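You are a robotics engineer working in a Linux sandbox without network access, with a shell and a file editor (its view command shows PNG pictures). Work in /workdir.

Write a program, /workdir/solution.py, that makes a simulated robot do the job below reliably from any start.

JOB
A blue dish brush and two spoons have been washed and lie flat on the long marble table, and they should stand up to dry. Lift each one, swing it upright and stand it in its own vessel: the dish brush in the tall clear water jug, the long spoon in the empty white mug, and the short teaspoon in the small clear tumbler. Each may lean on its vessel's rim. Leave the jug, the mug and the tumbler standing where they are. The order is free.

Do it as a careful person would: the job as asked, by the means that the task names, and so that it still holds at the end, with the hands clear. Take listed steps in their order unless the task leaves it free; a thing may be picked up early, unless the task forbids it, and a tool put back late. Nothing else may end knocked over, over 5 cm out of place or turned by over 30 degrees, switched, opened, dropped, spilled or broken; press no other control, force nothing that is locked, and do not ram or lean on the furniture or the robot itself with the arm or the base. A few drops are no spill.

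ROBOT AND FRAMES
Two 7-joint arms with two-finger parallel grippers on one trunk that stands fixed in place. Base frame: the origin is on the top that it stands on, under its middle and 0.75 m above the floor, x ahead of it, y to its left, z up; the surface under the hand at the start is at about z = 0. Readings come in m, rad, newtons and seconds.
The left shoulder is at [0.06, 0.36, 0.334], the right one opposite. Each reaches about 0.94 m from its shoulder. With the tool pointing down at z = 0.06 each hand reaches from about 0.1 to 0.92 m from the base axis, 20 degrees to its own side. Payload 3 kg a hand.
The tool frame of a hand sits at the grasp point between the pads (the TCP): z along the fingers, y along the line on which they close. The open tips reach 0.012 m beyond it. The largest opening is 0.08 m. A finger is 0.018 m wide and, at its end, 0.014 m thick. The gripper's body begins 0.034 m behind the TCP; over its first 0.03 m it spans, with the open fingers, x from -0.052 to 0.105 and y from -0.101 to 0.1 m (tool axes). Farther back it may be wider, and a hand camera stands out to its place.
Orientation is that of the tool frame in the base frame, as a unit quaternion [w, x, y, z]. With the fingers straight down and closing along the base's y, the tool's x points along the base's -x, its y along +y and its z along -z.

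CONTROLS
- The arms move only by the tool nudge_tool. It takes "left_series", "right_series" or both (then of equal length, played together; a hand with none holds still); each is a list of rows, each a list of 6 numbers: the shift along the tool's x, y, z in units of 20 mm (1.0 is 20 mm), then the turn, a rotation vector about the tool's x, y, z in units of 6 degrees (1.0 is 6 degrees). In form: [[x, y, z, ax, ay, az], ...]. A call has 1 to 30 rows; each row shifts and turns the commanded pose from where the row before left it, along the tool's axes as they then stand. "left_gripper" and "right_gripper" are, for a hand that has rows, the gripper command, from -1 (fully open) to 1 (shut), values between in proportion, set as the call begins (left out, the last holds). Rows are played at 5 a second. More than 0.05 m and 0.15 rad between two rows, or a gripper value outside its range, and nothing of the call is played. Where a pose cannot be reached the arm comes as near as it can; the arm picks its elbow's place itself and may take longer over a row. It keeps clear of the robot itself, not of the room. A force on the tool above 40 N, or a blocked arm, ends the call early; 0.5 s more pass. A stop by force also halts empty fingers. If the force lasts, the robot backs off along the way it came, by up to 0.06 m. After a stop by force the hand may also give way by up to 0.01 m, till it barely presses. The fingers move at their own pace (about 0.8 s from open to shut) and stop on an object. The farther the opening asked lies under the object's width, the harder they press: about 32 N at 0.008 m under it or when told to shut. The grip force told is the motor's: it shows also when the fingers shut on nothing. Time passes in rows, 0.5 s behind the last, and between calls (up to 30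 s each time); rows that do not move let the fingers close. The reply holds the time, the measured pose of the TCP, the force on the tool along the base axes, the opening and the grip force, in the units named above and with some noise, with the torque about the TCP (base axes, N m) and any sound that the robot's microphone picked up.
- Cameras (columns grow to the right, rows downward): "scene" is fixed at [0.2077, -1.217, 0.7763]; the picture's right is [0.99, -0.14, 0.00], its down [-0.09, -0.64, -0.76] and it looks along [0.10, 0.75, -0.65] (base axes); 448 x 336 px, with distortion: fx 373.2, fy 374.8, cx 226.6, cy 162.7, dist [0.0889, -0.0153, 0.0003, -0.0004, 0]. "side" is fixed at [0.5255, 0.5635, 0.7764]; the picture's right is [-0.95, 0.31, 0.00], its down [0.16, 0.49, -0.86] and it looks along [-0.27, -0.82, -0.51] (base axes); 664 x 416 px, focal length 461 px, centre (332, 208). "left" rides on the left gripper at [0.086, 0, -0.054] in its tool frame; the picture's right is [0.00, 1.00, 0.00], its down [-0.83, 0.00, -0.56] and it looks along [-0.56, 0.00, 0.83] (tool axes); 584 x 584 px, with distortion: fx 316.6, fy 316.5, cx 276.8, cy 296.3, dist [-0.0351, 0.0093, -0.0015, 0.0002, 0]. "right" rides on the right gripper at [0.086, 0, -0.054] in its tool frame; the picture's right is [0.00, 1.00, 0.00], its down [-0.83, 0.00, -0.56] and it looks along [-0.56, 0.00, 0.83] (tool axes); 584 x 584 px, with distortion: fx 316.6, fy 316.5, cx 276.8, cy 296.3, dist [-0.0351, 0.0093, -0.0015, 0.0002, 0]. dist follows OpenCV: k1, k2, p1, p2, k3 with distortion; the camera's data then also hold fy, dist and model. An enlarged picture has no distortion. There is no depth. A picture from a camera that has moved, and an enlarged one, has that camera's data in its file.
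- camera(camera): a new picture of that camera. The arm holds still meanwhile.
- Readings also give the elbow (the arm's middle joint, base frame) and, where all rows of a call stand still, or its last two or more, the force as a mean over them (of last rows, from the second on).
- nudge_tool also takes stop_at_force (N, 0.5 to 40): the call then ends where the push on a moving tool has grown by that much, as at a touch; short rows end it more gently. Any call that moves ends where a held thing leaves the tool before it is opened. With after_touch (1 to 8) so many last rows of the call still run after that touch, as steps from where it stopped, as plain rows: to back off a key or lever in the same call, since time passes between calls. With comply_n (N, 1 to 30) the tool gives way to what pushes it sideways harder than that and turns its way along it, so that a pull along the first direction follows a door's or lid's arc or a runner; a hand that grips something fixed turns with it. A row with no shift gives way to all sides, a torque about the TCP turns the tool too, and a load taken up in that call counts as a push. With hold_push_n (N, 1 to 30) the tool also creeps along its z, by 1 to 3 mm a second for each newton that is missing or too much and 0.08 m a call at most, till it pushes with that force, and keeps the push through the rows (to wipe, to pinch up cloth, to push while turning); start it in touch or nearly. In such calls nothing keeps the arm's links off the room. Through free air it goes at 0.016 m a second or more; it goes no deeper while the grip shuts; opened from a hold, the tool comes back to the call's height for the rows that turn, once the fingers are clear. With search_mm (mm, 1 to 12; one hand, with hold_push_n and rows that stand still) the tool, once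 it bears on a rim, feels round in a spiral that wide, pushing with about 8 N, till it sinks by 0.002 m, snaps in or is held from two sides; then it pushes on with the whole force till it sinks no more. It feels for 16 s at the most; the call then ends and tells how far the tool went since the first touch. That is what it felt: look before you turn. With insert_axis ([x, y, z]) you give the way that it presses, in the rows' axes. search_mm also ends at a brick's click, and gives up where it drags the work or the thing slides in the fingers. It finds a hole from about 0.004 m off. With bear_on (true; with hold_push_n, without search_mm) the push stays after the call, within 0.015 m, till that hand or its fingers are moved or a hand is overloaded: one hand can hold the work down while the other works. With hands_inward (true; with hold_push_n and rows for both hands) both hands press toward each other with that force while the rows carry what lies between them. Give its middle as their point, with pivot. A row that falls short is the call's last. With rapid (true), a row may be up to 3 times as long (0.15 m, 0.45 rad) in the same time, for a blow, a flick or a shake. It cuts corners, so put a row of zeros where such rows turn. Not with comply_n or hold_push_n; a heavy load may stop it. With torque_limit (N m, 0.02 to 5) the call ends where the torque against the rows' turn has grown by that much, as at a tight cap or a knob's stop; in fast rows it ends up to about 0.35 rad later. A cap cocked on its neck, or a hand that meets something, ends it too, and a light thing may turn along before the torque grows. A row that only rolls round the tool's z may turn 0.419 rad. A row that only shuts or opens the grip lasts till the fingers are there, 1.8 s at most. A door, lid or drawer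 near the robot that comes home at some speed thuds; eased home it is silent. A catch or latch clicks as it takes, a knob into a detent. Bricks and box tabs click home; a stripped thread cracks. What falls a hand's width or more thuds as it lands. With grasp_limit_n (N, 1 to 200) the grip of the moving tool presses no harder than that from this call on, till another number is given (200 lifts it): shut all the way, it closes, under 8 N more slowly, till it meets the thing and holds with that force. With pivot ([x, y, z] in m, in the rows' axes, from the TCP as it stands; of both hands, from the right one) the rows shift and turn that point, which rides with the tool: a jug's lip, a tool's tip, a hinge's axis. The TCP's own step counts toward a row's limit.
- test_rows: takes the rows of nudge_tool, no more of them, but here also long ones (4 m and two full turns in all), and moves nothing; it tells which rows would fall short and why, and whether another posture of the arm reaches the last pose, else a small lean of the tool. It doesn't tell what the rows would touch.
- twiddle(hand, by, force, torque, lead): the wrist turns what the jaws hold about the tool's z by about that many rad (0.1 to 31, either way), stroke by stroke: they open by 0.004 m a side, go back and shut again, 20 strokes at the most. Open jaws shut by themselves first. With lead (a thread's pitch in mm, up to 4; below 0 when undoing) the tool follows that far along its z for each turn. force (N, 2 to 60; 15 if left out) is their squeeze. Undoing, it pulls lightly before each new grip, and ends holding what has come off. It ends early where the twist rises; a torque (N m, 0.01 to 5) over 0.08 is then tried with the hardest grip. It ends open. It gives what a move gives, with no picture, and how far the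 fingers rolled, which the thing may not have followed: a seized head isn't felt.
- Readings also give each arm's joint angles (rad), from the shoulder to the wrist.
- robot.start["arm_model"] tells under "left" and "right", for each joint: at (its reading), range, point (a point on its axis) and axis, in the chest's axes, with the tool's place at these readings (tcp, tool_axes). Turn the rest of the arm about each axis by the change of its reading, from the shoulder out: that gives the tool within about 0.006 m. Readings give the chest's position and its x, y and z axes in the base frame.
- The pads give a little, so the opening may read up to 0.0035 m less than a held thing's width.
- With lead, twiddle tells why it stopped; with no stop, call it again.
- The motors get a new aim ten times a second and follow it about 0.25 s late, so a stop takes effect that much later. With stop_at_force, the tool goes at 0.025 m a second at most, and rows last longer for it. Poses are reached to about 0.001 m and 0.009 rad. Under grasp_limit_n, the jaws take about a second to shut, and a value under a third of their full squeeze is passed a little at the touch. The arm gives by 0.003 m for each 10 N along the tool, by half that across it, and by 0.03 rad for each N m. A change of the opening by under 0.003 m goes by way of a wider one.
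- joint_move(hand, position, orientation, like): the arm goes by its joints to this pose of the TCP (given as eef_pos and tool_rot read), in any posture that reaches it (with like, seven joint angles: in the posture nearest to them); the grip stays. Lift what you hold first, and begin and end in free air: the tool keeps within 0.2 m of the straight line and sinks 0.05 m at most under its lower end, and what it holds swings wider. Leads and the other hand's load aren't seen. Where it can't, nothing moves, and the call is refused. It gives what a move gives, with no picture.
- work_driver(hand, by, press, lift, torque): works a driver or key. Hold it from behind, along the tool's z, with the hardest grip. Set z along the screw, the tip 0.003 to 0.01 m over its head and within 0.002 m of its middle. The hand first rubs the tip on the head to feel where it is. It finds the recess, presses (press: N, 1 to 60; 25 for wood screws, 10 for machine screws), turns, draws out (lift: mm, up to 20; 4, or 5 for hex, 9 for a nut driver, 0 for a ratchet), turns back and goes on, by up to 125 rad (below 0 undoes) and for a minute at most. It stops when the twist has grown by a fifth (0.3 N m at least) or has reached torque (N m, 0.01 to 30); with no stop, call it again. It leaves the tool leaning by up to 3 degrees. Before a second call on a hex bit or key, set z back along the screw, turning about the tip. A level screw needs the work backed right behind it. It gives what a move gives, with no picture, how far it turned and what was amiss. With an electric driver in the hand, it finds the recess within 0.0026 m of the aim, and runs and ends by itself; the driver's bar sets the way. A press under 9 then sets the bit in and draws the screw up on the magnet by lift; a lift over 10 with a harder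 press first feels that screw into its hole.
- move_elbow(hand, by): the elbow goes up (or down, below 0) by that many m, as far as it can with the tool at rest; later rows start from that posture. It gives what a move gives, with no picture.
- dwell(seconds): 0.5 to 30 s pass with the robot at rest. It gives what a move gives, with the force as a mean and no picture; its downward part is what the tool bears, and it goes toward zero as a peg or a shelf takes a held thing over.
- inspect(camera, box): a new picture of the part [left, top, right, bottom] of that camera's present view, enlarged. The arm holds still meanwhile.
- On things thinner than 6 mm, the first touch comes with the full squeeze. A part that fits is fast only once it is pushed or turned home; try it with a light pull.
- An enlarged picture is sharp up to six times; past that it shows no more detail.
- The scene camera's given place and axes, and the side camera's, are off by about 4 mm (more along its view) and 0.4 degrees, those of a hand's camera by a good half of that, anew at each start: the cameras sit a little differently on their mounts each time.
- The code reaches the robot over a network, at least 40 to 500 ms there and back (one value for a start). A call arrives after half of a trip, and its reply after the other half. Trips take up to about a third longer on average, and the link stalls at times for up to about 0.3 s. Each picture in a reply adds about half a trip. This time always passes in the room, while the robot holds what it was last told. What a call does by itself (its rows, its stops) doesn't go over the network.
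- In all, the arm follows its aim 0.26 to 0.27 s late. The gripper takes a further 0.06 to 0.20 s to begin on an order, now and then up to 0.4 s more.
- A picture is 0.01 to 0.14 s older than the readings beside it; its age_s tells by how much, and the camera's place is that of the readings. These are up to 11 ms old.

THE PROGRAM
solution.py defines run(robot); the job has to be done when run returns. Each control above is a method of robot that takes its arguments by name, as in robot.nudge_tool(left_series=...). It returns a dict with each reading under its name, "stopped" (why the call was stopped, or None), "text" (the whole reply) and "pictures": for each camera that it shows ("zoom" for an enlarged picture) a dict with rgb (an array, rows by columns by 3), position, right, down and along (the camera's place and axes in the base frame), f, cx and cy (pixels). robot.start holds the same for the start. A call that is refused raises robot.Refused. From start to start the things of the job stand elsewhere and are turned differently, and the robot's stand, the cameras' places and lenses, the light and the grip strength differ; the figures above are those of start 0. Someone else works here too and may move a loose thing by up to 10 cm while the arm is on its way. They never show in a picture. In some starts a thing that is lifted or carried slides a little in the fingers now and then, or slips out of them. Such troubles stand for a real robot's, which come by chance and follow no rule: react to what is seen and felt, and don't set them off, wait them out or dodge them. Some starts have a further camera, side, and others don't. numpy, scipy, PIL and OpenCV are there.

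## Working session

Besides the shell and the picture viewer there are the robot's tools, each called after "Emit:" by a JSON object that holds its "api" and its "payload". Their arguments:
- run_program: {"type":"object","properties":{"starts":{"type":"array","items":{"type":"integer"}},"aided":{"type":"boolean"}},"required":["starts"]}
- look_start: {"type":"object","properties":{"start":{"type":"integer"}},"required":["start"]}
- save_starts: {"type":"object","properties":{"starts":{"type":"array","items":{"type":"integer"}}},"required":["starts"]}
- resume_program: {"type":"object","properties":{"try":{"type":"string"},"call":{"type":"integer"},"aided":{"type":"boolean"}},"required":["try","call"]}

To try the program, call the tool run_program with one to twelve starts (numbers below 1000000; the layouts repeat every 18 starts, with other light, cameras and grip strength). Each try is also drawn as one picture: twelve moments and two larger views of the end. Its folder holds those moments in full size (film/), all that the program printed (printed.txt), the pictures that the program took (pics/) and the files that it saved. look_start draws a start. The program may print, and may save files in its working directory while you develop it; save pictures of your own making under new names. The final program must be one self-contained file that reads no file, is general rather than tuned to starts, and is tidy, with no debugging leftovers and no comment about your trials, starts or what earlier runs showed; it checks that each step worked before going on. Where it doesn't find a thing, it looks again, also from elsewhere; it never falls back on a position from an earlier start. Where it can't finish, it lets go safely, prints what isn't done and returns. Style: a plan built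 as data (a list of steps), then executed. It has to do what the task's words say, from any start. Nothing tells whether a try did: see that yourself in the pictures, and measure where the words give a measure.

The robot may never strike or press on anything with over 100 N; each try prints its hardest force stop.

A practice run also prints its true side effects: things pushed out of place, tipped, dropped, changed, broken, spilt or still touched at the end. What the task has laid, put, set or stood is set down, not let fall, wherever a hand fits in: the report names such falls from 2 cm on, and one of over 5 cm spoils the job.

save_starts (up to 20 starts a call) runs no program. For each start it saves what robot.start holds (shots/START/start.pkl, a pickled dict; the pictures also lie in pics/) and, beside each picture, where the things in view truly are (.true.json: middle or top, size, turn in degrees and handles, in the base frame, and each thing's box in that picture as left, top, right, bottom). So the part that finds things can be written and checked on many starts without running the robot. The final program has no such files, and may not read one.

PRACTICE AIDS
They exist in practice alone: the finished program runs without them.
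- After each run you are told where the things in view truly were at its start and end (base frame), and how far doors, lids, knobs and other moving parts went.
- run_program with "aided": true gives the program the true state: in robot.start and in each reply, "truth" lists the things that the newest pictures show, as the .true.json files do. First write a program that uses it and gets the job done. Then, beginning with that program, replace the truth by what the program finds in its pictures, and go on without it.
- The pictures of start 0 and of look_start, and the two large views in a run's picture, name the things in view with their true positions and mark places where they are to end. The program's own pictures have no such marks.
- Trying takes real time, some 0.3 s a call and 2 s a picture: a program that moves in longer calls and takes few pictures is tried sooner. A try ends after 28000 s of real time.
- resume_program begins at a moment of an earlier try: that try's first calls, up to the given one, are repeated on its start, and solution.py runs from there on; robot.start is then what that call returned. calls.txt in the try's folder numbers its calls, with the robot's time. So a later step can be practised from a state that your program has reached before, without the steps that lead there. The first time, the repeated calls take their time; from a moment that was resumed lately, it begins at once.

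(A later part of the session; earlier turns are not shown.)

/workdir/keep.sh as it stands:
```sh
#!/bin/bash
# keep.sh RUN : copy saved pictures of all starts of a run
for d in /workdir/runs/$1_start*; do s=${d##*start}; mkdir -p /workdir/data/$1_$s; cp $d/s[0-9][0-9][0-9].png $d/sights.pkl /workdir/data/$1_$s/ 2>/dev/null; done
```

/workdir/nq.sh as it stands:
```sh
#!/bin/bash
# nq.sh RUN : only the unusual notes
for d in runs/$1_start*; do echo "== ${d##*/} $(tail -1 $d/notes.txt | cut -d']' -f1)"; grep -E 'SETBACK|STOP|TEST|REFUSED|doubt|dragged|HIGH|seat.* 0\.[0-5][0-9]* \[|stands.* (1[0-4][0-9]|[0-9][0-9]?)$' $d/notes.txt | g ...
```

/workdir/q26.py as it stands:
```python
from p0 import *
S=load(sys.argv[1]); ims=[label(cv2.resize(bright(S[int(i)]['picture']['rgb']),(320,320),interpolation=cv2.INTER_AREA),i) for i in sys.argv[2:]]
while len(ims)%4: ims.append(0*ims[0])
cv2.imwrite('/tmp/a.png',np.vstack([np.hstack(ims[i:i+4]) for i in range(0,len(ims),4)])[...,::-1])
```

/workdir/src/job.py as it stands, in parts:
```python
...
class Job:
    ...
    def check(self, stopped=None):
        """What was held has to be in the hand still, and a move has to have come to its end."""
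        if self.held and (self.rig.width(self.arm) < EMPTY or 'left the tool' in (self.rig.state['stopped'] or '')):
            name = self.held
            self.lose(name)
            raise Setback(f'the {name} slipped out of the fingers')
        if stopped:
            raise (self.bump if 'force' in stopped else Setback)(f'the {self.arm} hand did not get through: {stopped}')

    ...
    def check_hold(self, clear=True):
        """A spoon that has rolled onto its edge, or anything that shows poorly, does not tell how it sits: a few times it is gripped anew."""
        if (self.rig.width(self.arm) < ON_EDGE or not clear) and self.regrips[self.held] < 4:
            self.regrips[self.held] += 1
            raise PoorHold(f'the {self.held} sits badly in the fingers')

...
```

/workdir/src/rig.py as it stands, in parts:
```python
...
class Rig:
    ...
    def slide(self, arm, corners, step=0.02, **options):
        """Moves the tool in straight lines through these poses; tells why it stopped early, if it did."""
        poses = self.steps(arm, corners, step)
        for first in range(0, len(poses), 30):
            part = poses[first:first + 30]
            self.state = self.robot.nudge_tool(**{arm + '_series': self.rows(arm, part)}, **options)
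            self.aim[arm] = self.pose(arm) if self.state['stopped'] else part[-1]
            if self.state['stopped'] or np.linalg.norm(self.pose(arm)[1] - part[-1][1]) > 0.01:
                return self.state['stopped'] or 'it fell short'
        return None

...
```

Emit:
{"api": "run_program", "payload": {"starts": [333,334,335,336,337,338,339,340,341,342,343,344], "aided": true}}

```text
start 333: the program ran to its end; ended at 551 s after 347 calls; force stops 0; side effects: none; picture: runs/043_start333/film.png
truly, at the start (base frame, m): dish brush middle [-0.132, 0.705, 0.02], turned 21.0 degrees; water jug middle [-0.535, 0.703, 0.105], turned -15.0 degrees; spoon middle [-0.005, 0.185, 0.009], turned 33.0 degrees; mug middle [-0.586, 0.548, 0.048], turned 94.0 degrees; teaspoon middle [-0.044, 0.425, 0.007], turned 77.0 degrees; tumbler middle [-0.28, 0.503, 0.046], turned 178.0 degrees
truly, at the end (base frame, m): dish brush middle [-0.536, 0.726, 0.126], turned -140.0 degrees; water jug middle [-0.535, 0.703, 0.105], turned -15.0 degrees; spoon middle [-0.605, 0.548, 0.083], turned -45.0 degrees; mug middle [-0.586, 0.548, 0.048], turned 94.0 degrees; teaspoon middle [-0.27, 0.496, 0.067], turned 143.0 degrees; tumbler middle [-0.28, 0.503, 0.046], turned 178.0 degrees
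The teaspoon stands in the tumbler.
The spoon stands in the mug.
The dish brush stands in the water jug.

start 334: the program ran to its end; ended at 1209 s after 737 calls; force stops 0; side effects: none; picture: runs/043_start334/film.png
truly, at the start (base frame, m): dish brush middle [-0.019, -0.167, 0.02], turned -4.0 degrees; water jug middle [0.325, -0.279, 0.105], turned 178.0 degrees; spoon middle [0.009, 0.201, 0.009], turned 76.0 degrees; mug middle [0.523, -0.223, 0.048], turned 12.0 degrees; teaspoon middle [-0.112, 0.09, 0.007], turned 136.0 degrees; tumbler middle [0.289, -0.103, 0.046], turned -105.0 degrees; bamboo lid middle [0.31, 0.2, 0.085], turned -93.0 degrees
truly, at the end (base frame, m): dish brush middle [0.368, -0.301, 0.126], turned 135.0 degrees; water jug middle [0.325, -0.279, 0.105], turned 178.0 degrees; spoon middle [0.515, -0.252, 0.083], turned 110.0 degrees; mug middle [0.523, -0.223, 0.048], turned 12.0 degrees; teaspoon middle [0.28, -0.114, 0.066], turned 56.0 degrees; tumbler middle [0.289, -0.103, 0.046], turned -105.0 degrees; bamboo lid middle [0.485, 0.27, 0.085], turned -88.0 degrees
The teaspoon stands in the tumbler.
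The spoon stands in the mug.
The dish brush stands in the water jug.

start 335: the program ran to its end; ended at 404 s after 234 calls; force stops 0; side effects: none; picture: runs/043_start335/film.png
truly, at the start (base frame, m): dish brush middle [-0.011, 0.722, 0.02], turned 19.0 degrees; water jug middle [-0.341, 0.799, 0.105], turned -81.0 degrees; spoon middle [-0.158, 0.26, 0.009], turned -163.0 degrees; mug middle [-0.534, 0.381, 0.048], turned -71.0 degrees; teaspoon middle [-0.053, 0.499, 0.007], turned -132.0 degrees; tumbler middle [-0.314, 0.519, 0.046], turned -6.0 degrees
truly, at the end (base frame, m): dish brush middle [-0.363, 0.807, 0.124], turned 50.0 degrees; water jug middle [-0.341, 0.799, 0.105], turned -81.0 degrees; spoon middle [-0.546, 0.372, 0.083], turned 72.0 degrees; mug middle [-0.534, 0.381, 0.048], turned -71.0 degrees; teaspoon middle [-0.301, 0.522, 0.067], turned -159.0 degrees; tumbler middle [-0.314, 0.519, 0.046], turned -6.0 degrees
The teaspoon stands in the tumbler.
The spoon stands in the mug.
The dish brush stands in the water jug.

start 336: the program ran to its end; ended at 508 s after 301 calls; force stops 0; side effects: none; picture: runs/043_start336/film.png
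truly, at the start (base frame, m): dish brush middle [0.215, -0.64, 0.02], turned -62.0 degrees; water jug middle [0.467, -0.603, 0.105], turned 69.0 degrees; spoon middle [0.147, 0.0, 0.009], turned -77.0 degrees; mug middle [0.58, -0.242, 0.048], turned -176.0 degrees; teaspoon middle [-0.036, -0.236, 0.007], turned 165.0 degrees; tumbler middle [0.384, -0.369, 0.046], turned -54.0 degrees; bamboo lid middle [0.41, -0.1, 0.085], turned -93.0 degrees; bamboo lid middle [0.585, -0.03, 0.085], turned -88.0 degrees; tissue middle [0.406, -0.1, 0.068]; tissue box middle [0.41, -0.1, 0.041], turned -93.0 degrees; tissue box middle [0.585, -0.03, 0.041], turned -88.0 degrees
truly, at the end (base frame, m): dish brush middle [0.434, -0.642, 0.126], turned 37.0 degrees; water jug middle [0.467, -0.603, 0.105], turned 69.0 degrees; spoon middle [0.602, -0.214, 0.083], turned -103.0 degrees; mug middle [0.58, -0.242, 0.048], turned -176.0 degrees; teaspoon middle [0.363, -0.386, 0.076], turned 36.0 degrees; tumbler middle [0.384, -0.369, 0.046], turned -54.0 degrees
The teaspoon stands in the tumbler.
The spoon stands in the mug.
The dish brush stands in the water jug.

start 337: the program ran to its end; ended at 1593 s after 984 calls; force stops 0; side effects: spoon on the floor; tissue box cloth was pushed out of place; picture: runs/043_start337/film.png
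truly, at the start (base frame, m): dish brush middle [0.163, -0.588, 0.02], turned 56.0 degrees; water jug middle [0.404, -0.509, 0.105], turned -134.0 degrees; spoon middle [0.109, -0.198, 0.009], turned 82.0 degrees; mug middle [0.547, -0.203, 0.048], turned 92.0 degrees; teaspoon middle [-0.014, -0.106, 0.007], turned 21.0 degrees; tumbler middle [0.387, -0.314, 0.046], turned 105.0 degrees; bamboo lid middle [0.41, 0.0, 0.085], turned -93.0 degrees; tissue middle [0.407, 0.0, 0.068]
truly, at the end (base frame, m): dish brush middle [0.434, -0.465, 0.126], turned -124.0 degrees; water jug middle [0.404, -0.509, 0.105], turned -134.0 degrees; spoon middle [0.497, -0.289, 0.083], turned -48.0 degrees; mug middle [0.512, -0.292, 0.048], turned 94.0 degrees; teaspoon middle [-0.094, -0.058, -0.742], turned 121.0 degrees; tumbler middle [0.387, -0.314, 0.046], turned 105.0 degrees
Not done: the teaspoon is not in the tumbler, as the teaspoon is not to be found.
The spoon stands in the mug.
The dish brush stands in the water jug.

start 338: the program ran to its end; ended at 588 s after 333 calls; force stops 0; side effects: none; picture: runs/043_start338/film.png
truly, at the start (base frame, m): dish brush middle [0.33, -0.377, 0.02], turned 68.0 degrees; water jug middle [0.563, -0.44, 0.105], turned -140.0 degrees; spoon middle [0.108, -0.139, 0.009], turned -11.0 degrees; mug middle [0.573, -0.225, 0.048], turned 136.0 degrees; teaspoon middle [0.14, 0.058, 0.007], turned -26.0 degrees; tumbler middle [0.365, -0.181, 0.046], turned -52.0 degrees; bamboo lid middle [0.41, 0.1, 0.085], turned -93.0 degrees; tissue middle [0.407, 0.1, 0.068]; bamboo lid middle [0.585, 0.17, 0.085], turned -88.0 degrees
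truly, at the end (base frame, m): dish brush middle [0.606, -0.429, 0.13], turned 132.0 degrees; water jug middle [0.563, -0.44, 0.105], turned -140.0 degrees; spoon middle [0.594, -0.213, 0.083], turned -111.0 degrees; mug middle [0.573, -0.225, 0.048], turned 136.0 degrees; teaspoon middle [0.354, -0.187, 0.067], turned 24.0 degrees; tumbler middle [0.365, -0.181, 0.046], turned -52.0 degrees
The teaspoon stands in the tumbler.
The spoon stands in the mug.
The dish brush stands in the water jug.

start 339: the program ran to its end; ended at 615 s after 394 calls; force stops 0; side effects: none; picture: runs/043_start339/film.png
truly, at the start (base frame, m): dish brush middle [0.06, -0.546, 0.02], turned -157.0 degrees; water jug middle [0.495, -0.691, 0.105], turned 19.0 degrees; spoon middle [0.245, -0.29, 0.009], turned 159.0 degrees; mug middle [0.567, -0.447, 0.048], turned -20.0 degrees; teaspoon middle [0.079, -0.161, 0.007], turned -34.0 degrees; tumbler middle [0.315, -0.439, 0.046], turned -50.0 degrees; bamboo lid middle [0.585, -0.03, 0.085], turned -88.0 degrees; bamboo lid middle [0.41, -0.1, 0.085], turned -93.0 degrees; tissue middle [0.407, -0.1, 0.068]
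truly, at the end (base frame, m): dish brush middle [0.481, -0.609, 0.127], turned -65.0 degrees; water jug middle [0.517, -0.627, 0.105], turned 21.0 degrees; spoon middle [0.574, -0.413, 0.093], turned -131.0 degrees; mug middle [0.567, -0.447, 0.048], turned -19.0 degrees; teaspoon middle [0.323, -0.443, 0.082], turned 156.0 degrees; tumbler middle [0.315, -0.439, 0.046], turned -50.0 degrees
The teaspoon stands in the tumbler.
The spoon stands in the mug.
The dish brush stands in the water jug.

start 340: the program ran to its end; ended at 778 s after 498 calls; force stops 0; side effects: none; picture: runs/043_start340/film.png
truly, at the start (base frame, m): dish brush middle [0.144, -0.763, 0.02], turned -82.0 degrees; water jug middle [0.369, -0.808, 0.105], turned -168.0 degrees; spoon middle [0.079, -0.18, 0.009], turned 178.0 degrees; mug middle [0.559, -0.716, 0.048], turned -126.0 degrees; teaspoon middle [0.208, -0.373, 0.007], turned 143.0 degrees; tumbler middle [0.301, -0.557, 0.046], turned -145.0 degrees; bamboo lid middle [0.585, -0.13, 0.085], turned -88.0 degrees; bamboo lid middle [0.41, -0.2, 0.085], turned -93.0 degrees; tissue middle [0.407, -0.2, 0.068]
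truly, at the end (base frame, m): dish brush middle [0.379, -0.782, 0.125], turned -60.0 degrees; water jug middle [0.369, -0.808, 0.105], turned -168.0 degrees; spoon middle [0.241, -0.044, 0.013], turned -126.0 degrees; mug middle [0.559, -0.716, 0.048], turned -126.0 degrees; teaspoon middle [0.313, -0.549, 0.066], turned -145.0 degrees; tumbler middle [0.301, -0.557, 0.046], turned -145.0 degrees; bamboo lid middle [0.41, -0.2, 0.085], turned -93.0 degrees
The teaspoon stands in the tumbler.
Not done: the spoon is not in the mug, as the hand came down on something beside the spoon.
The dish brush stands in the water jug.

start 341: the program ran to its end; ended at 436 s after 287 calls; force stops 0; side effects: none; picture: runs/043_start341/film.png
truly, at the start (base frame, m): dish brush middle [0.167, -0.639, 0.02], turned -114.0 degrees; water jug middle [0.543, -0.706, 0.105], turned 68.0 degrees; spoon middle [0.203, -0.048, 0.009], turned 13.0 degrees; mug middle [0.578, -0.406, 0.048], turned -102.0 degrees; teaspoon middle [0.109, -0.202, 0.007], turned -104.0 degrees; tumbler middle [0.325, -0.498, 0.046], turned -106.0 degrees
truly, at the end (base frame, m): dish brush middle [0.558, -0.698, 0.125], turned 37.0 degrees; water jug middle [0.59, -0.658, 0.105], turned 66.0 degrees; spoon middle [0.606, -0.375, 0.083], turned -144.0 degrees; mug middle [0.578, -0.406, 0.048], turned -102.0 degrees; teaspoon middle [0.329, -0.486, 0.067], turned -101.0 degrees; tumbler middle [0.325, -0.498, 0.046], turned -106.0 degrees
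The teaspoon stands in the tumbler.
The spoon stands in the mug.
The dish brush stands in the water jug.

start 342: the program ran to its end; ended at 413 s after 267 calls; force stops 0; side effects: none; picture: runs/043_start342/film.png
truly, at the start (base frame, m): dish brush middle [0.211, -0.695, 0.02], turned -42.0 degrees; water jug middle [0.461, -0.672, 0.105], turned 49.0 degrees; spoon middle [0.222, -0.05, 0.009], turned 9.0 degrees; mug middle [0.61, -0.465, 0.048], turned 72.0 degrees; teaspoon middle [0.167, -0.152, 0.007], turned 26.0 degrees; tumbler middle [0.413, -0.396, 0.046], turned -134.0 degrees; bamboo lid middle [0.41, -0.1, 0.085], turned -93.0 degrees; bamboo lid middle [0.585, -0.03, 0.085], turned -88.0 degrees; tissue middle [0.407, -0.1, 0.068]; tissue box middle [0.41, -0.1, 0.041], turned -93.0 degrees; tissue box middle [0.585, -0.03, 0.041], turned -88.0 degrees
truly, at the end (base frame, m): dish brush middle [0.45, -0.664, 0.126], turned -92.0 degrees; water jug middle [0.461, -0.672, 0.105], turned 49.0 degrees; spoon middle [0.613, -0.457, 0.082], turned -109.0 degrees; mug middle [0.61, -0.465, 0.048], turned 72.0 degrees; teaspoon middle [0.417, -0.384, 0.067], turned -102.0 degrees; tumbler middle [0.413, -0.396, 0.046], turned -134.0 degrees
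The teaspoon stands in the tumbler.
The spoon stands in the mug.
The dish brush stands in the water jug.

start 343: the program ran to its end; ended at 563 s after 373 calls; force stops 0; side effects: none; picture: runs/043_start343/film.png
truly, at the start (base frame, m): dish brush middle [0.141, -0.559, 0.02], turned -116.0 degrees; water jug middle [0.588, -0.756, 0.105], turned -164.0 degrees; spoon middle [0.085, -0.131, 0.009], turned 163.0 degrees; mug middle [0.611, -0.503, 0.048], turned -41.0 degrees; teaspoon middle [0.054, -0.277, 0.007], turned -176.0 degrees; tumbler middle [0.431, -0.384, 0.046], turned 12.0 degrees; bamboo lid middle [0.585, -0.13, 0.085], turned -88.0 degrees; bamboo lid middle [0.41, -0.2, 0.085], turned -93.0 degrees; tissue middle [0.407, -0.2, 0.068]; tissue box middle [0.585, -0.13, 0.041], turned -88.0 degrees; tissue box middle [0.41, -0.2, 0.041], turned -93.0 degrees
truly, at the end (base frame, m): dish brush middle [0.592, -0.77, 0.126], turned 50.0 degrees; water jug middle [0.588, -0.756, 0.105], turned -164.0 degrees; spoon middle [0.62, -0.477, 0.083], turned -145.0 degrees; mug middle [0.611, -0.503, 0.048], turned -41.0 degrees; teaspoon middle [0.418, -0.384, 0.067], turned -5.0 degrees; tumbler middle [0.431, -0.384, 0.046], turned 12.0 degrees
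The teaspoon stands in the tumbler.
The spoon stands in the mug.
The dish brush stands in the water jug.

start 344: the program ran to its end; ended at 914 s after 590 calls; force stops 1, the hardest at 40 N; side effects: none; picture: runs/043_start344/film.png
truly, at the start (base frame, m): dish brush middle [-0.19, 0.306, 0.02], turned 94.0 degrees; water jug middle [-0.296, 0.542, 0.105], turned 179.0 degrees; spoon middle [-0.021, 0.158, 0.009], turned 48.0 degrees; mug middle [-0.342, 0.391, 0.048], turned 8.0 degrees; teaspoon middle [-0.066, 0.366, 0.007], turned 129.0 degrees; tumbler middle [-0.467, 0.185, 0.046], turned -174.0 degrees
truly, at the end (base frame, m): dish brush middle [-0.299, 0.552, 0.127], turned -25.0 degrees; water jug middle [-0.296, 0.542, 0.105], turned 179.0 degrees; spoon middle [-0.337, 0.402, 0.082], turned -151.0 degrees; mug middle [-0.342, 0.391, 0.048], turned 8.0 degrees; teaspoon middle [-0.469, 0.172, 0.067], turned 92.0 degrees; tumbler middle [-0.467, 0.185, 0.046], turned -173.0 degrees
The teaspoon stands in the tumbler.
The spoon stands in the mug.
The dish brush stands in the water jug.
```

```bash
cd /workdir && ./keep.sh 043 && N=22 W=80 ./nq.sh 043 | sed 's/the held thing left the tool/LEFT/g; s/ out of the fingers//g; s/ in the fingers//g; s/nudge_tool//g'
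```

```text
== 043_start333 [334/68 599s 881M
74/21 dragged [-0.111  0.046 -0.   ] -0.001 None|101/27 dragged [-0.08  0.   -0.  ] -0.001 None|
== 043_start334 [726/119 1221s 249M
81/17 REFUSED joint_move it found no way there; nothing moved|129/25 seat brush 1 0.518 [25. 41. -1. -0.] e 1 -0 -1|132/26 seat brush 2 0.541 [25. 42.  0.  0.] e 0 -1 0|145/28 doubt tumbler 0.075 0.909|150/30 shift left tsp (1.325, 0.067, -0.785, -1.0, 0.0) HIGH |179/32 REFUSED joint_move it found no way there; nothing moved|181/32 STOP  in row 3 the arm was blocked (arm near the robot's body)|181/32 !! the left hand did not get through: in row 3 the arm was blocked (arm n|187/32 REFUSED joint_move it found no way there; nothing moved|200/33 shift right tsp (1.6, 0.056, -0.349, -1.0, 0.209) HIGH |296/44 !! the tsp sits badly|299/44 STOP joint_move LEFT|299/44 !! the tsp slipped|309/48 shift right tsp (0.45, 0.067, -0.175, -1.0, 0.0) HIGH |386/60 STOP  in row 7 LEFT|386/60 !! the tsp slipped|416/61 !! the spoon is not where it was|479/77 STOP  in row 11 LEFT|479/77 !! the spoon slipped|507/80 TEST right row 9, 10, 13, 14 (row 9: the arm would meet the robot's body;|507/80 !! the right hand cannot follow its way|514/81 REFUSED joint_move it found no way there; nothing moved|
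== 043_start335 [225/51 511s 250M

== 043_start336 [295/64 615s 1015M
70/19 dragged [ 0.148  0.061 -0.   ] -0.001 None|89/23 !! the tsp slipped|108/27 !! the tsp is not where it was|
== 043_start337 [978/200 1560s 1025M
87/23 !! the tsp slipped|149/35 REFUSED joint_move it found no way there; nothing moved|166/37 !! the tsp is not to be found|216/43 STOP  in row 11 LEFT|216/43 !! the spoon slipped|260/53 !! the mug is not where it was|298/60 !! the spoon is not where it was|338/68 !! the spoon slipped|354/69 !! the hand came down on something beside the brush|483/93 dragged [-0.046  0.111 -0.   ] -0.001 None|545/108 !! the tsp is not to be found|556/111 REFUSED joint_move it found no way there; nothing moved|604/118 !! the spoon slipped|734/144 !! the tsp is not to be found|801/161 !! the tsp is not to be found|847/172 !! the tsp is not to be found|901/184 !! the tsp is not to be found|978/200 !! the tsp is not to be found|
== 043_start338 [325/64 656s 976M
137/29 !! the spoon is not where it was|159/34 dragged [ 0.085 -0.085 -0.   ] -0.001 None|221/44 !! the spoon sits badly|
== 043_start339 [388/76 686s 251M
123/26 STOP  in row 5 the arm was blocked (hand on something outside)|123/26 !! the right hand did not get through: in row 5 the arm was blocked (hand|127/28 stands tsp 0|133/30 !! the tsp stands already|178/36 STOP  in row 11 LEFT|178/36 !! the spoon slipped|221/46 shift right brush (0.7, 0.119, -0.349, -1.0, 0.0) HIGH |242/48 STOP joint_move LEFT|242/48 !! the brush slipped|300/58 !! the jug is not where it was|344/65 STOP  in row 15 LEFT|344/65 !! the brush slipped|388/76 stands brush 126|
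== 043_start340 [490/92 986s 258M
78/24 seat tsp 1 0.573 [38. 28. 13.  0.] e -2 1 2|157/37 !! the mug is not where it was|203/46 !! the spoon slipped|232/52 !! the hand came down on something beside the spoon|253/56 !! the hand came down on something beside the spoon|339/71 !! the hand came down on something beside the spoon|361/74 !! the hand came down on something beside the spoon|378/77 !! the hand came down on something beside the spoon|403/80 !! the hand came down on something beside the spoon|421/83 !! the hand came down on something beside the spoon|447/86 !! the hand came down on something beside the spoon|465/89 !! the hand came down on something beside the spoon|490/92 !! the hand came down on something beside the spoon|
== 043_start341 [282/59 571s 260M
246/52 !! the jug is not where it was|
== 043_start342 [258/52 521s 249M

== 043_start343 [365/71 640s 1199M
75/23 dragged [ 0.028  0.028 -0.   ] -0.001 None|108/26 !! the fingers did not shut on the tsp|122/27 REFUSED joint_move it found no way there; nothing moved|124/27 REFUSED joint_move it found no way there; nothing moved|133/29 !! the fingers did not shut on the tsp|163/33 REFUSED joint_move it found no way there; nothing moved|164/33 TEST left row 2 (row 2: the arm would meet the robot's body; short by 0.0|164/33 !! the left hand did not get through: it found no way|
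== 043_start344 [583/102 954s 738M
86/21 dragged [ 0.061  0.148 -0.   ] -0.001 None|109/28 dragged [-0.061  0.148 -0.   ] -0.001 None|160/36 STOP  in row 2 the force on the tool passed its limit at 40 N|196/44 STOP  in row 10 LEFT|196/44 !! the tsp slipped|258/57 !! the spoon slipped|305/62 REFUSED joint_move it found no way there; nothing moved|368/70 !! the spoon sits badly|454/86 shift left brush (0.925, 0.099, 0.576, 1.0, 0.0) HIGH |473/88 !! the brush slipped|566/98 seat brush 1 0.562 [12. 25. -0. -0.] e 1 -1 2|569/99 seat brush 2 0.57 [13. 23.  1.  0.] e 1 -1 -2|
```

```bash
cd /workdir && grep -E '^\[([4-9][0-9])/' runs/043_start337/notes.txt | cut -c1-200; python3 rl.py 043_start337 76 90 teaspoon | cut -c1-170; python3 q26.py 043_337 19 20 21 22 23 24 25 26
```

```text
[44/13 56s 209M] close mug False 0.682 1.093 e -2 -4
[47/14 63s 217M] guess mug 0.826 3.565 e -2 -3
[51/15 69s 218M] close mug False 0.916 1.423 e -6 -0
[51/15 79s 254M] guess dish brush 0.916 3.811 e -4 1 0
[56/16 90s 254M] close dish brush False 0.847 1.206 e 0 -1 -0
[56/16 104s 258M] guess spoon 0.934 4.681 e 2 3 0
[62/18 118s 258M] close spoon True 1.045 1.253 e -0 -5 -0
[62/18 133s 260M] guess teaspoon 1.102 3.955 e 2 -1 -1
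[71/19 148s 260M] close teaspoon False 0.997 1.376 e 3 2 -1
[71/19 172s 260M] lift right teaspoon (1.2, 0.018, 0.785, 1.0, 0.0) 4.418
[77/20 180s 260M] close teaspoon False 1.077 1.5 e 0 2 -1
[79/21 184s 260M] close teaspoon False 1.032 1.5 e -1 2 -1
[83/22 191s 260M] close teaspoon False 0.988 1.5 e 3 2 -0
[84/22 192s 260M] width 0.008 -0.0
[86/23 198s 260M] seat teaspoon 1 1.131 [ 14.  54. 178.  -1.] e 6 0 4
[86/23 200s 260M] place 2.972
[87/23 213s 260M] SETBACK the teaspoon slipped out of the fingers
[88/23 214s 260M] guess teaspoon 0.65 1 e -72 -31 -95 lie 0/176
[91/24 220s 260M] close teaspoon False -0.018 1.199 e -73 -34 -94 lie 0/176
[91/24 223s 260M] guess teaspoon 0.755 1.083 e -133 87 -26 lie 0/176
[95/25 228s 260M] close teaspoon False 0.16 1.5 e -135 86 -25 lie 0/176
76 test_r r rows 12 g None f None 
       teaspoon [-0.014, -0.106, 0.007] yaw 21.0 tilt 0 {'foot_top_z': [0.0, 0.014]}
77 camera r 
       teaspoon [-0.014, -0.106, 0.007] yaw 21.0 tilt 0 {'foot_top_z': [0.0, 0.014]}
78 nudge_ r rows 4 g None f None t 128.6 p [-0.06  -0.123  0.065] w 0.0325 ff 0.0 F [0.0, 0.0, 0.2] q 
       teaspoon [-0.014, -0.106, 0.007] yaw 21.0 tilt 0 {'foot_top_z': [0.0, 0.014]}
79 camera r 
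       teaspoon [-0.014, -0.106, 0.007] yaw 21.0 tilt 0 {'foot_top_z': [0.0, 0.014]}
80 nudge_ r rows 9 g None f 4 t 131.9 p [-0.061 -0.122  0.035] w 0.0325 ff 0.1 F [0.5, -0.1, 1.1] q 
       teaspoon [-0.014, -0.106, 0.007] yaw 21.0 tilt 0 {'foot_top_z': [0.0, 0.014]}
81 nudge_ r rows 4 g None f 3 t 133.4 p [-0.061 -0.122  0.018] w 0.0325 ff 0.1 F [-0.3, 0.2, -0.4] q 
       teaspoon [-0.014, -0.106, 0.007] yaw 21.0 tilt 0 {'foot_top_z': [0.0, 0.014]}
82 nudge_ r rows 2 g None f 3 t 134.8 p [-0.061 -0.122  0.015] w 0.0325 ff 0.0 F [-0.9, -0.3, 0.4] q  STOP stopped in row 2 (right hand): the force on the tool changed by
       teaspoon [-0.014, -0.106, 0.007] yaw 21.0 tilt 0 {'foot_top_z': [0.0, 0.014]}
83 camera r 
       teaspoon [-0.014, -0.106, 0.007] yaw 21.0 tilt 0 {'foot_top_z': [0.0, 0.014]}
84 nudge_ r rows 3 g 1.0 f None t 137.3 p [-0.061 -0.122  0.015] w 0.0077 ff 27.8 F [-0.2, 0.3, -0.4] q 
       teaspoon [-0.014, -0.106, 0.007] yaw 19.0 tilt 2 {'foot_top_z': [0.0, 0.015]}
85 nudge_ r rows 12 g None f None t 140.4 p [-0.061 -0.123  0.133] w 0.0077 ff 28.0 F [0.4, 0.7, -0.6] q 
       teaspoon [-0.014, -0.107, 0.125] yaw 19.0 tilt 2 {'foot_top_z': [0.117, 0.133]}
86 camera r 
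       teaspoon [-0.014, -0.107, 0.125] yaw 19.0 tilt 2 {'foot_top_z': [0.117, 0.133]}
87 joint_ r t 145.6 p [-0.08  -0.126  0.196] w 0.0002 ff 20.1 F [0.2, -1.1, 0.1] q  heard=thud
       teaspoon [-0.189, -0.178, -0.21] yaw -20.0 tilt 90 {'foot_top_z': [-0.28, -0.14]}
88 nudge_ r rows 3 g 0.395 f None t 147.5 p [-0.08  -0.126  0.196] w 0.0242 ff 0.1 F [-0.8, 0.2, 0.1] q  heard=thud, thud
       teaspoon [-0.094, -0.058, -0.742] yaw 121.0 tilt 176 {'foot_top_z': [-0.753, -0.731]}
89 joint_ r t 149.1 p [-0.116 -0.109  0.202] w 0.0242 ff 0.1 F [-0.3, 0.2, 0.3] q 
       teaspoon [-0.094, -0.058, -0.742] yaw 121.0 tilt 176 {'foot_top_z': [-0.753, -0.731]}
90 joint_ r t 150.5 p [-0.136 -0.077  0.213] w 0.0242 ff 0.0 F [0.4, 0.6, -0.4] q 
       teaspoon [-0.094, -0.058, -0.742] yaw 121.0 tilt 176 {'foot_top_z': [-0.753, -0.731]}
```

View /tmp/a.png

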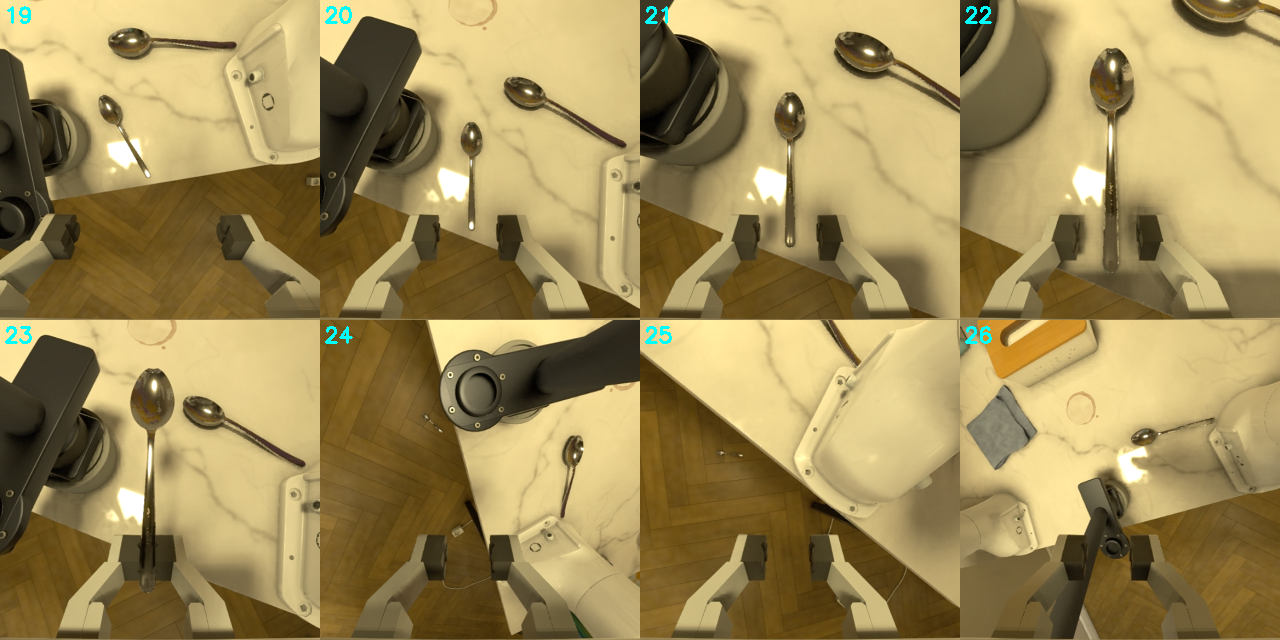

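```bash
cd /workdir && grep -E '^\[(1[3-9][0-9]|2[0-5][0-9])/' runs/043_start340/notes.txt | grep -v "guess\|close mug" | cut -c1-170; python3 rl.py 043_start340 199 204 spoon | cut -c1-150; python3 rl.py 043_start340 229 232 spoon | cut -c1-150; python3 q26.py 043_340 44 45 46 47 50 51 52 56
```

```text
[137/33 286s 258M] close spoon False 1.24 1.411 e -3 1 0
[139/34 289s 258M] close spoon False 1.129 1.474 e -1 1 0
[143/35 293s 258M] close spoon False 1.02 1.267 e 2 0 1
[144/35 295s 258M] width 0.009 None
[146/36 299s 258M] seat spoon 1 1.09 [60. 45.  2.  0.] e -0 -0 0
[146/36 300s 258M] place 2.214
[157/37 325s 258M] seat spoon 1 0.884 [70. 46.  0.  0.] e -3 0 4
[157/37 325s 258M] SETBACK the mug is not where it was
[188/42 377s 258M] close spoon False 0.97 1.355 e -2 0 0
[188/42 379s 258M] lift right spoon (0.0, 0.06, 0.785, 1.0, 0.0) 2.196
[193/43 385s 258M] close spoon False 1.231 1.411 e -3 1 0
[195/44 388s 258M] close spoon False 0.725 1.37 e -6 2 0
[199/45 395s 258M] close spoon False 0.713 1.267 e -1 1 0
[200/45 397s 258M] width 0.009 None
[202/46 403s 258M] seat spoon 1 1.082 [55. 45.  2. -0.] e 1 -0 0
[202/46 405s 258M] place 2.642
[203/46 414s 258M] SETBACK the spoon slipped out of the fingers
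[207/47 421s 258M] close spoon False 0.192 1.152 e 124 16 -159
[213/49 431s 258M] close spoon True 0.755 1.189 e -1 -2 2
[217/51 439s 258M] close spoon True 0.803 1.121 e 1 0 -1
[217/51 455s 258M] shift left spoon (0.2, 0.091, 0.0, 1.0, 0.0) skim Spot(centre=array([ 0.145, -0.112,  0.   ]), yaw=np.float64(3.4962731767959943), lie=0) 9.181
[229/52 470s 258M] close spoon False 0.811 1.5 e -2 -0 -0
[232/52 481s 258M] SETBACK the hand came down on something beside the spoon
[240/54 497s 258M] close spoon True 0.629 1.328 e 0 1 -1
[243/55 500s 258M] close spoon False 1.039 1.5 e -2 -1 0
[243/55 506s 258M] shift left spoon (0.2, 0.091, -0.0, -1.0, 0.0) skim Spot(centre=array([ 0.178, -0.087,  0.   ]), yaw=np.float64(3.527431755815911), lie=0) 8.116
[250/56 516s 258M] close spoon False 0.673 1.5 e 1 -1 -2
[253/56 526s 258M] SETBACK the hand came down on something beside the spoon
[255/56 541s 258M] shift right dish brush (0.45, 0.119, -0.175, -1.0, 0.0) skim Spot(centre=array([ 0.161, -0.723,  0.   ]), yaw=np.float64(6.161295514054738), lie=0) 8.7
199 camera r 
       spoon [0.149, -0.141, 0.009] yaw -133.0 tilt 4 {'foot_top_z': [-0.001, 0.019]}
200 nudge_ r rows 3 g 1.0 f None t 304.3 p [ 0.177 -0.113  0.015] w 0.0094 ff 38.6 F [-0.1, -0.1, 0.4] q 
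       spoon [0.15, -0.141, 0.009] yaw -133.0 tilt 4 {'foot_top_z': [-0.001, 0.019]}
201 nudge_ r rows 14 g None f None t 307.7 p [ 0.176 -0.113  0.166] w 0.0094 ff 38.5 F [-0.3, 0.5, -1.0] q 
       spoon [0.149, -0.141, 0.16] yaw -133.0 tilt 4 {'foot_top_z': [0.15, 0.17]}
202 camera r 
       spoon [0.149, -0.141, 0.16] yaw -133.0 tilt 4 {'foot_top_z': [0.15, 0.17]}
203 joint_ r t 311.8 p [ 0.178 -0.111  0.169] w 0.0003 ff 22.8 F [0.6, -0.1, -0.1] q 
       spoon [0.248, -0.055, 0.018] yaw -134.0 tilt 41 {'foot_top_z': [-0.005, 0.04]}
204 nudge_ r rows 3 g 0.39249999999999996 f None t 313.4 p [ 0.178 -0.111  0.169] w 0.0241 ff 0.2 F [-0.1, 0.8, 0.3] q 
       spoon [0.249, -0.051, 0.013] yaw -134.0 tilt 8 {'foot_top_z': [-0.004, 0.03]}
229 camera l 
       spoon [0.249, -0.051, 0.013] yaw -134.0 tilt 8 {'foot_top_z': [-0.004, 0.03]}
230 nudge_ l rows 8 g None f 4 t 353.5 p [ 0.252 -0.046  0.033] w 0.0363 ff 0.0 F [-0.6, -0.6, 0.5] q 
       spoon [0.249, -0.051, 0.013] yaw -134.0 tilt 8 {'foot_top_z': [-0.004, 0.03]}
231 nudge_ l rows 4 g None f 3 t 355.2 p [ 0.253 -0.047  0.019] w 0.0362 ff 0.0 F [1.4, 0.0, 3.3] q  STOP stopped in row 4 (left hand): the force on t
       spoon [0.249, -0.05, 0.013] yaw -134.0 tilt 5 {'foot_top_z': [-0.003, 0.029]}
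232 nudge_ l rows 1 g None f 3 t 356.2 p [ 0.253 -0.047  0.019] w 0.0362 ff 0.0 F [0.3, 0.2, 3.5] q  STOP stopped in row 1 (left hand): the force on t
       spoon [0.248, -0.049, 0.013] yaw -134.0 tilt 4 {'foot_top_z': [-0.002, 0.028]}
```

View /tmp/a.png

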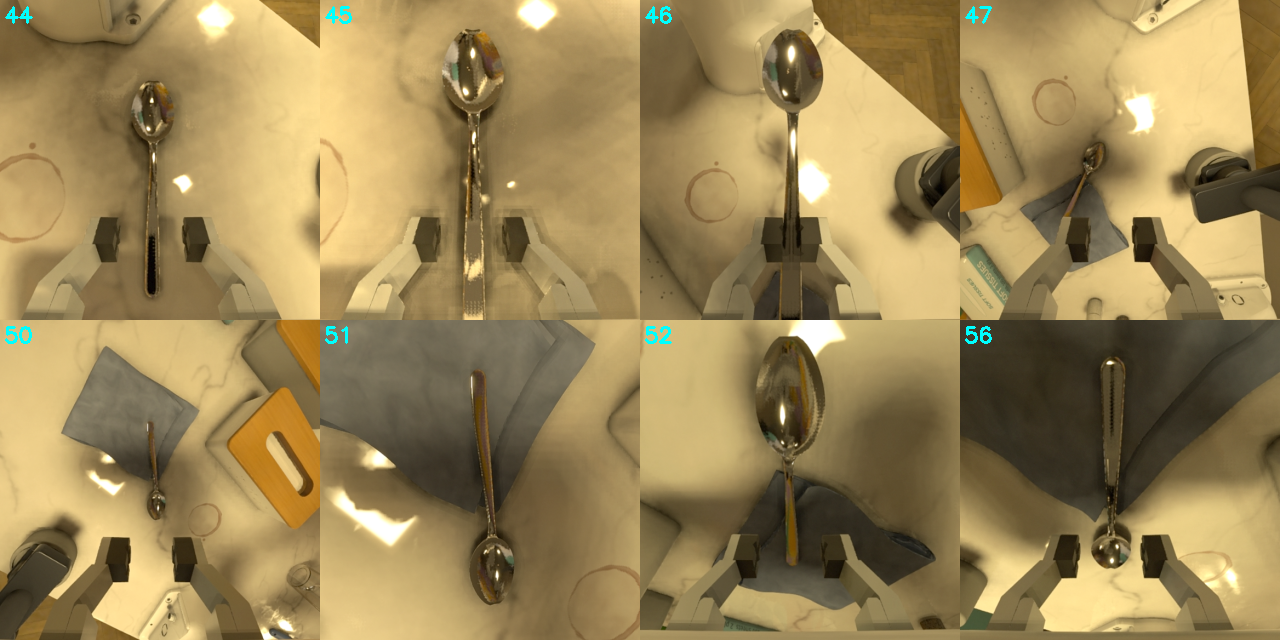

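```bash
cd /workdir && export OMP_NUM_THREADS=1 && cat mock.py tl.py | cut -c1-220; grep -E "table" runs/043_start337/notes.txt runs/043_start340/notes.txt | cut -c1-260; grep -n "def make_room" -A34 src/job.py | grep -n note
```

```text
import os; os.environ['OMP_NUM_THREADS']=os.environ['OPENBLAS_NUM_THREADS']='1'
from lay import *
import sys,time,io,contextlib,traceback
G=src('kin','cam','body','rig','things','plan','room','sight','shapes','eyes','dev','job','main'); globals().update(G)
TY={0:-.08,1:-.18,2:.03,3:.22,4:.27,5:.12,6:-.18,7:.02,8:.12,9:.13,10:.22,11:.23,12:-.08,13:.02,14:.12,15:-.08,16:-.18,17:-.08}
class Mock:
    class Refused(Exception): pass
    def __init__(s,k,seed=None):
        s.start=start(k); s.st={a:b for a,b in s.start.items() if a not in('pictures','text')}; s.W=layout(G,k)[0]; s.held=None; s.n=0; s.calls={}; s.done={}
        w=WALL.get(k,0.67); s.table=Table([w-0.38*np.sign(w),TY[k]])
        if seed is not None:
            rng=np.random.default_rng(seed*100+k)
            for n in rng.choice(list(s.W),2,replace=False):
                for _ in range(200):
                    sp=Spot(s.W[n].centre+heading(rng.uniform(0,7))*rng.uniform(0.04,0.1),s.W[n].yaw+rng.uniform(-.3,.3))
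                    pts=np.array([sp.centre+heading(sp.yaw)*p[0] for p in sections(n,9)[0]]) if n in UTENSILS else sp.centre[None]; r=0.02 if n in UTENSILS else VESSELS[n].outer+0.005
                    sol=[x for m in s.W if m!=n for x in solids_of(m,s.W[m])]+Eyes.boxes(None,0,s.table)+[block((0,0),1,0.045),block((.06,.36),1,0.06),block((.06,-.36),1,0.06)]
                    if min(block_distance(pts,x).min() for x in sol)>r and s.table.inset(pts).min()>r: s.W[n]=sp;break
    def setq(s,arm,q):
        R,p=tool_pose(arm,q); s.st[arm+'_joint angles']=list(q); s.st[arm+'_eef_pos']=list(p); s.st[arm+'_tool_rot']=list(np.roll(Rotation.from_matrix(R).as_quat(),1))
    def rep(s,k,stopped=None): s.calls[k]=s.calls.get(k,0)+1; return dict(s.st,stopped=stopped,text='')
    def joint_move(s,hand,position,orientation,like): s.setq(hand,np.array(like)); return s.rep('j')
    def play(s,arm,rows,guard=False):
        q=np.array(s.st[arm+'_joint angles']); R,p=tool_pose(arm,q)
        for r in rows:
            p=p+R@np.array(r[:3])*0.02; R=R@Rotation.from_rotvec(np.array(r[3:])*np.radians(6)).as_matrix()
            q2=follow(arm,q[None],R[None],p[None])[0]
            if not slack(q2)>0: return q,'short'
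            q0,q=q,q2
            if guard==3 and s.held and s.held[2]:
                n,H,_=s.held; T=compose((R,p),inverse(H)); v=HOMES[n]
                if (T[1]+T[0]@section(n,length_of(n))[0])[2]<VESSELS[v].floor-0.0005 and r[2]!=0 and (R@r[:3])[2]<-0.9*np.linalg.norm(r[:3]): return q0,'as much as was asked'
        return q,None
    def test_rows(s,**kw):
        (k,rows),=kw.items(); return {'text':'fall short' if s.play(k[:-7],rows)[1] else ''}
    def nudge_tool(s,**kw):
        arm='left' if 'left_series' in kw else 'right'; g=kw.get(arm+'_gripper'); pose=tool_pose(arm,np.array(s.st[arm+'_joint angles']))
        if g is not None and not (g==1 and s.held):
            s.st[arm+'_grip_width']=0.04*(1-g)
            if g==1:
                for n in UTENSILS:
                    if n not in s.W: continue
                    H=compose(inverse(lying(s.W[n])),pose); pts=sections(n,100)[0]; d=np.linalg.norm(pts-H[1],axis=1)
                    if d.min()<0.034:
                        back=d.argmin()/99*length_of(n); hang=0.012<back<{'spoon':0.066,'teaspoon':0.041,'dish brush':0.033}[n] and 0.6<H[0][0,2]<0.8
                        a=np.arctan2(H[0][0,1],-H[0][1,1]) if H[0][1,1]<0 else np.arctan2(-H[0][0,1],H[0][1,1]); c=pts[d.argmin()]; T=turned(UP,-a); H=compose((T,c-T@c),H); H=(H[0],H[1]*[1,0,1])
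                        s.held=[n,H,None]; s.back=back; s.canhang=hang; s.st[arm+'_grip_width']=0.01
            elif s.held:
                n,H,hung=s.held; T=compose(pose,inverse(H)); s.held=None
                if hung: s.done[n]=T; del s.W[n]
                else: s.W[n]=Spot(T[1]*[1,1,0],np.arctan2(T[0][1,0],T[0][0,0]))
        q,why=s.play(arm,kw[arm+'_series'],kw.get('stop_at_force'))
        if s.st[arm+'_grip_width']>.07 and kw.get('stop_at_force')==3 and len(kw[arm+'_series'])>5: why='as much as was asked'; q=np.array(s.st[arm+'_joint angles'])
        if kw.get('stop_at_force')==18:
            n=min(UTENSILS,key=lambda n:np.linalg.norm(s.W[n].centre-pose[1]) if n in s.W else 9); s.W[n]=s.W[n]._replace(centre=s.W[n].centre+(tool_pose(arm,q)[1]-pose[1])*[1,1,0])
        if kw.get('stop_at_force')==6:
            n=min(['spoon','teaspoon'],key=lambda n:np.linalg.norm(s.W[n].centre-pose[1]) if n in s.W else 9); s.raked=getattr(s,'raked',None) or (n,s.W[n].centre.copy(),pose[1].copy()); d=(tool_pose(arm,q)[1]-s.raked[2]
            s.W[n]=s.W[n]._replace(centre=s.raked[1]+2.1*d)
        else: s.raked=None
        s.setq(arm,q)
        if s.held and not s.held[2] and s.canhang and s.st[arm+'_eef_pos'][2]>0.09:
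            s.seat=seat_of(s.held[0],Grasp(0,s.back,np.arcsin(s.held[1][0][0,2]),1,0))
            s.held[1:]=seat_hold(s.held[0],s.seat),True
        return s.rep('n',why if why!='short' else None)
    def camera(s,camera): s.rep('c'); return {'pictures':{camera:None}}
class Eyes:
    def boxes(s,sights,table): return [block(table.place([0.12,-0.02]),0.095,0,(0.116,0.066),np.radians(-93)),block(table.place([0.295,0.05]),0.095,0,(0.116,0.066),np.radians(-88))]
class Blind:
    eye=np.zeros(3)
    shown=enlarged=None
    def __init__(s,pic,cam,st):
        if cam in OTHER: s.hand=tool_pose(cam,np.array(st[cam+'_joint angles'])); s.axes,s.eye=compose(s.hand,(CAMERA_AXES,CAMERA_PLACE))
    def sample(s,_,c):
        l=(c-s.eye)@s.axes; return (np.abs(l[:,0])<0.8*l[:,2])&(l[:,1]>-0.8*l[:,2])&(l[:,1]<0.3*l[:,2])
    def hide(s,*a): pass
    def box_round(s,*a): pass
def stub(r):
    G.update(Sight=Blind,find_boxes=lambda s,t:Eyes.boxes(0,0,t),find=lambda n,*a:Match(1,1,r.W.get(n)) if n in r.W else Match(0,0,None),match=lambda n,*a:Match(1,1,r.W.get(n)),standing=lambda n,*a:float(n in r.done),sea
_route=Space.route
def route(s,a,b,m,l,rng):
    t=time.time(); r=_route(s,a,b,m,l,rng); G['RT'].append(('+' if r else '-')+{0:'a',0.06:'b'}.get(l,'c')+('%d'%(time.time()-t) if time.time()-t>3 else '')); return r
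Space.route=route
if __name__=='__main__':
    verbose='-v' in sys.argv
    for a in sys.argv[1:]:
        if a=='-v': continue
        G['RT']=[]; k,*seed=map(int,a.split(':')); r=Mock(k,*seed); stub(r); G['spy']=lambda r:r; G['find_table']=lambda s:r.table; LOG['t0']=t0=time.time(); LOG['loud']=1
        out=io.StringIO()
        with contextlib.redirect_stdout(sys.stdout if verbose else out):
            try: G['run'](r)
            except Exception: print('CRASH',traceback.format_exc()[-150:].replace(chr(10),' '))
        L=out.getvalue().split('\n'); o=out.getvalue()
        print(a,''.join(G['RT']).replace('+a+','++').replace('+a+','++'),'done',len(r.done),r.calls,'%ds'%(time.time()-t0),' | '.join(' '.join(l.split()[3:]).replace('dish brush','brush').split('Spot')[0][:52] for l in L
import pickle,json,glob,numpy as np
def truth(s):
    T={}
    for f in sorted(glob.glob(f'/workdir/shots/{s}/pics/*.true.json')):
        for t in json.load(open(f))['things']:
            k=t['name']
            if k in T and np.linalg.norm(np.array(T[k]['centre'])-t['centre'])>0.01: k=k+'2'
            T.setdefault(k,t)
    return T
def start(s): return pickle.load(open(f'/workdir/shots/{s}/start.pkl','rb'))
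import cv2,os
np.set_printoptions(precision=3,suppress=True,linewidth=200)
def loadpic(f):
    f=f.replace('.png',''); d=json.load(open(f+'.json')); d['rgb']=cv2.imread(f+'.png')[...,::-1].copy(); return d
def src(*names):
    g={'cv2':cv2}
    exec('\n'.join(open(f'/workdir/src/{n}.py').read() for n in names),g); return g
def grid(ims,cols,w=None):
    w=w or ims[0].shape[1]
    ims=[cv2.resize(i,(w,i.shape[0]*w//i.shape[1]),interpolation=cv2.INTER_AREA if i.shape[1]>w else cv2.INTER_CUBIC) for i in ims]
    ims=[cv2.cvtColor(i,cv2.COLOR_GRAY2RGB) if i.ndim==2 else i for i in ims]
    h=max(i.shape[0] for i in ims); ims=[np.pad(i,((0,h-i.shape[0]),(0,0),(0,0))) for i in ims]
    while len(ims)%cols: ims.append(ims[0]*0)
    return np.vstack([np.hstack(ims[i:i+cols]) for i in range(0,len(ims),cols)])
def show(im,f='/tmp/a.png'): cv2.imwrite(f,np.ascontiguousarray(im[...,::-1]))
runs/043_start337/notes.txt:[32/10 37s 177M] table [0.29 0.02 0.  ] [array([0.3  , 0.055, 0.066, 0.114, 0.036]), array([ 0.125, -0.017,  0.115,  0.068,  1.571])]
runs/043_start340/notes.txt:[30/10 37s 178M] table [ 0.29 -0.18  0.  ] [array([0.3  , 0.056, 0.067, 0.116, 0.038]), array([ 0.127, -0.015,  0.117,  0.066,  1.518])]
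31:568-        note('lift', self.pick.arm, name, self.pick.grasp, self.pick.cost)
```

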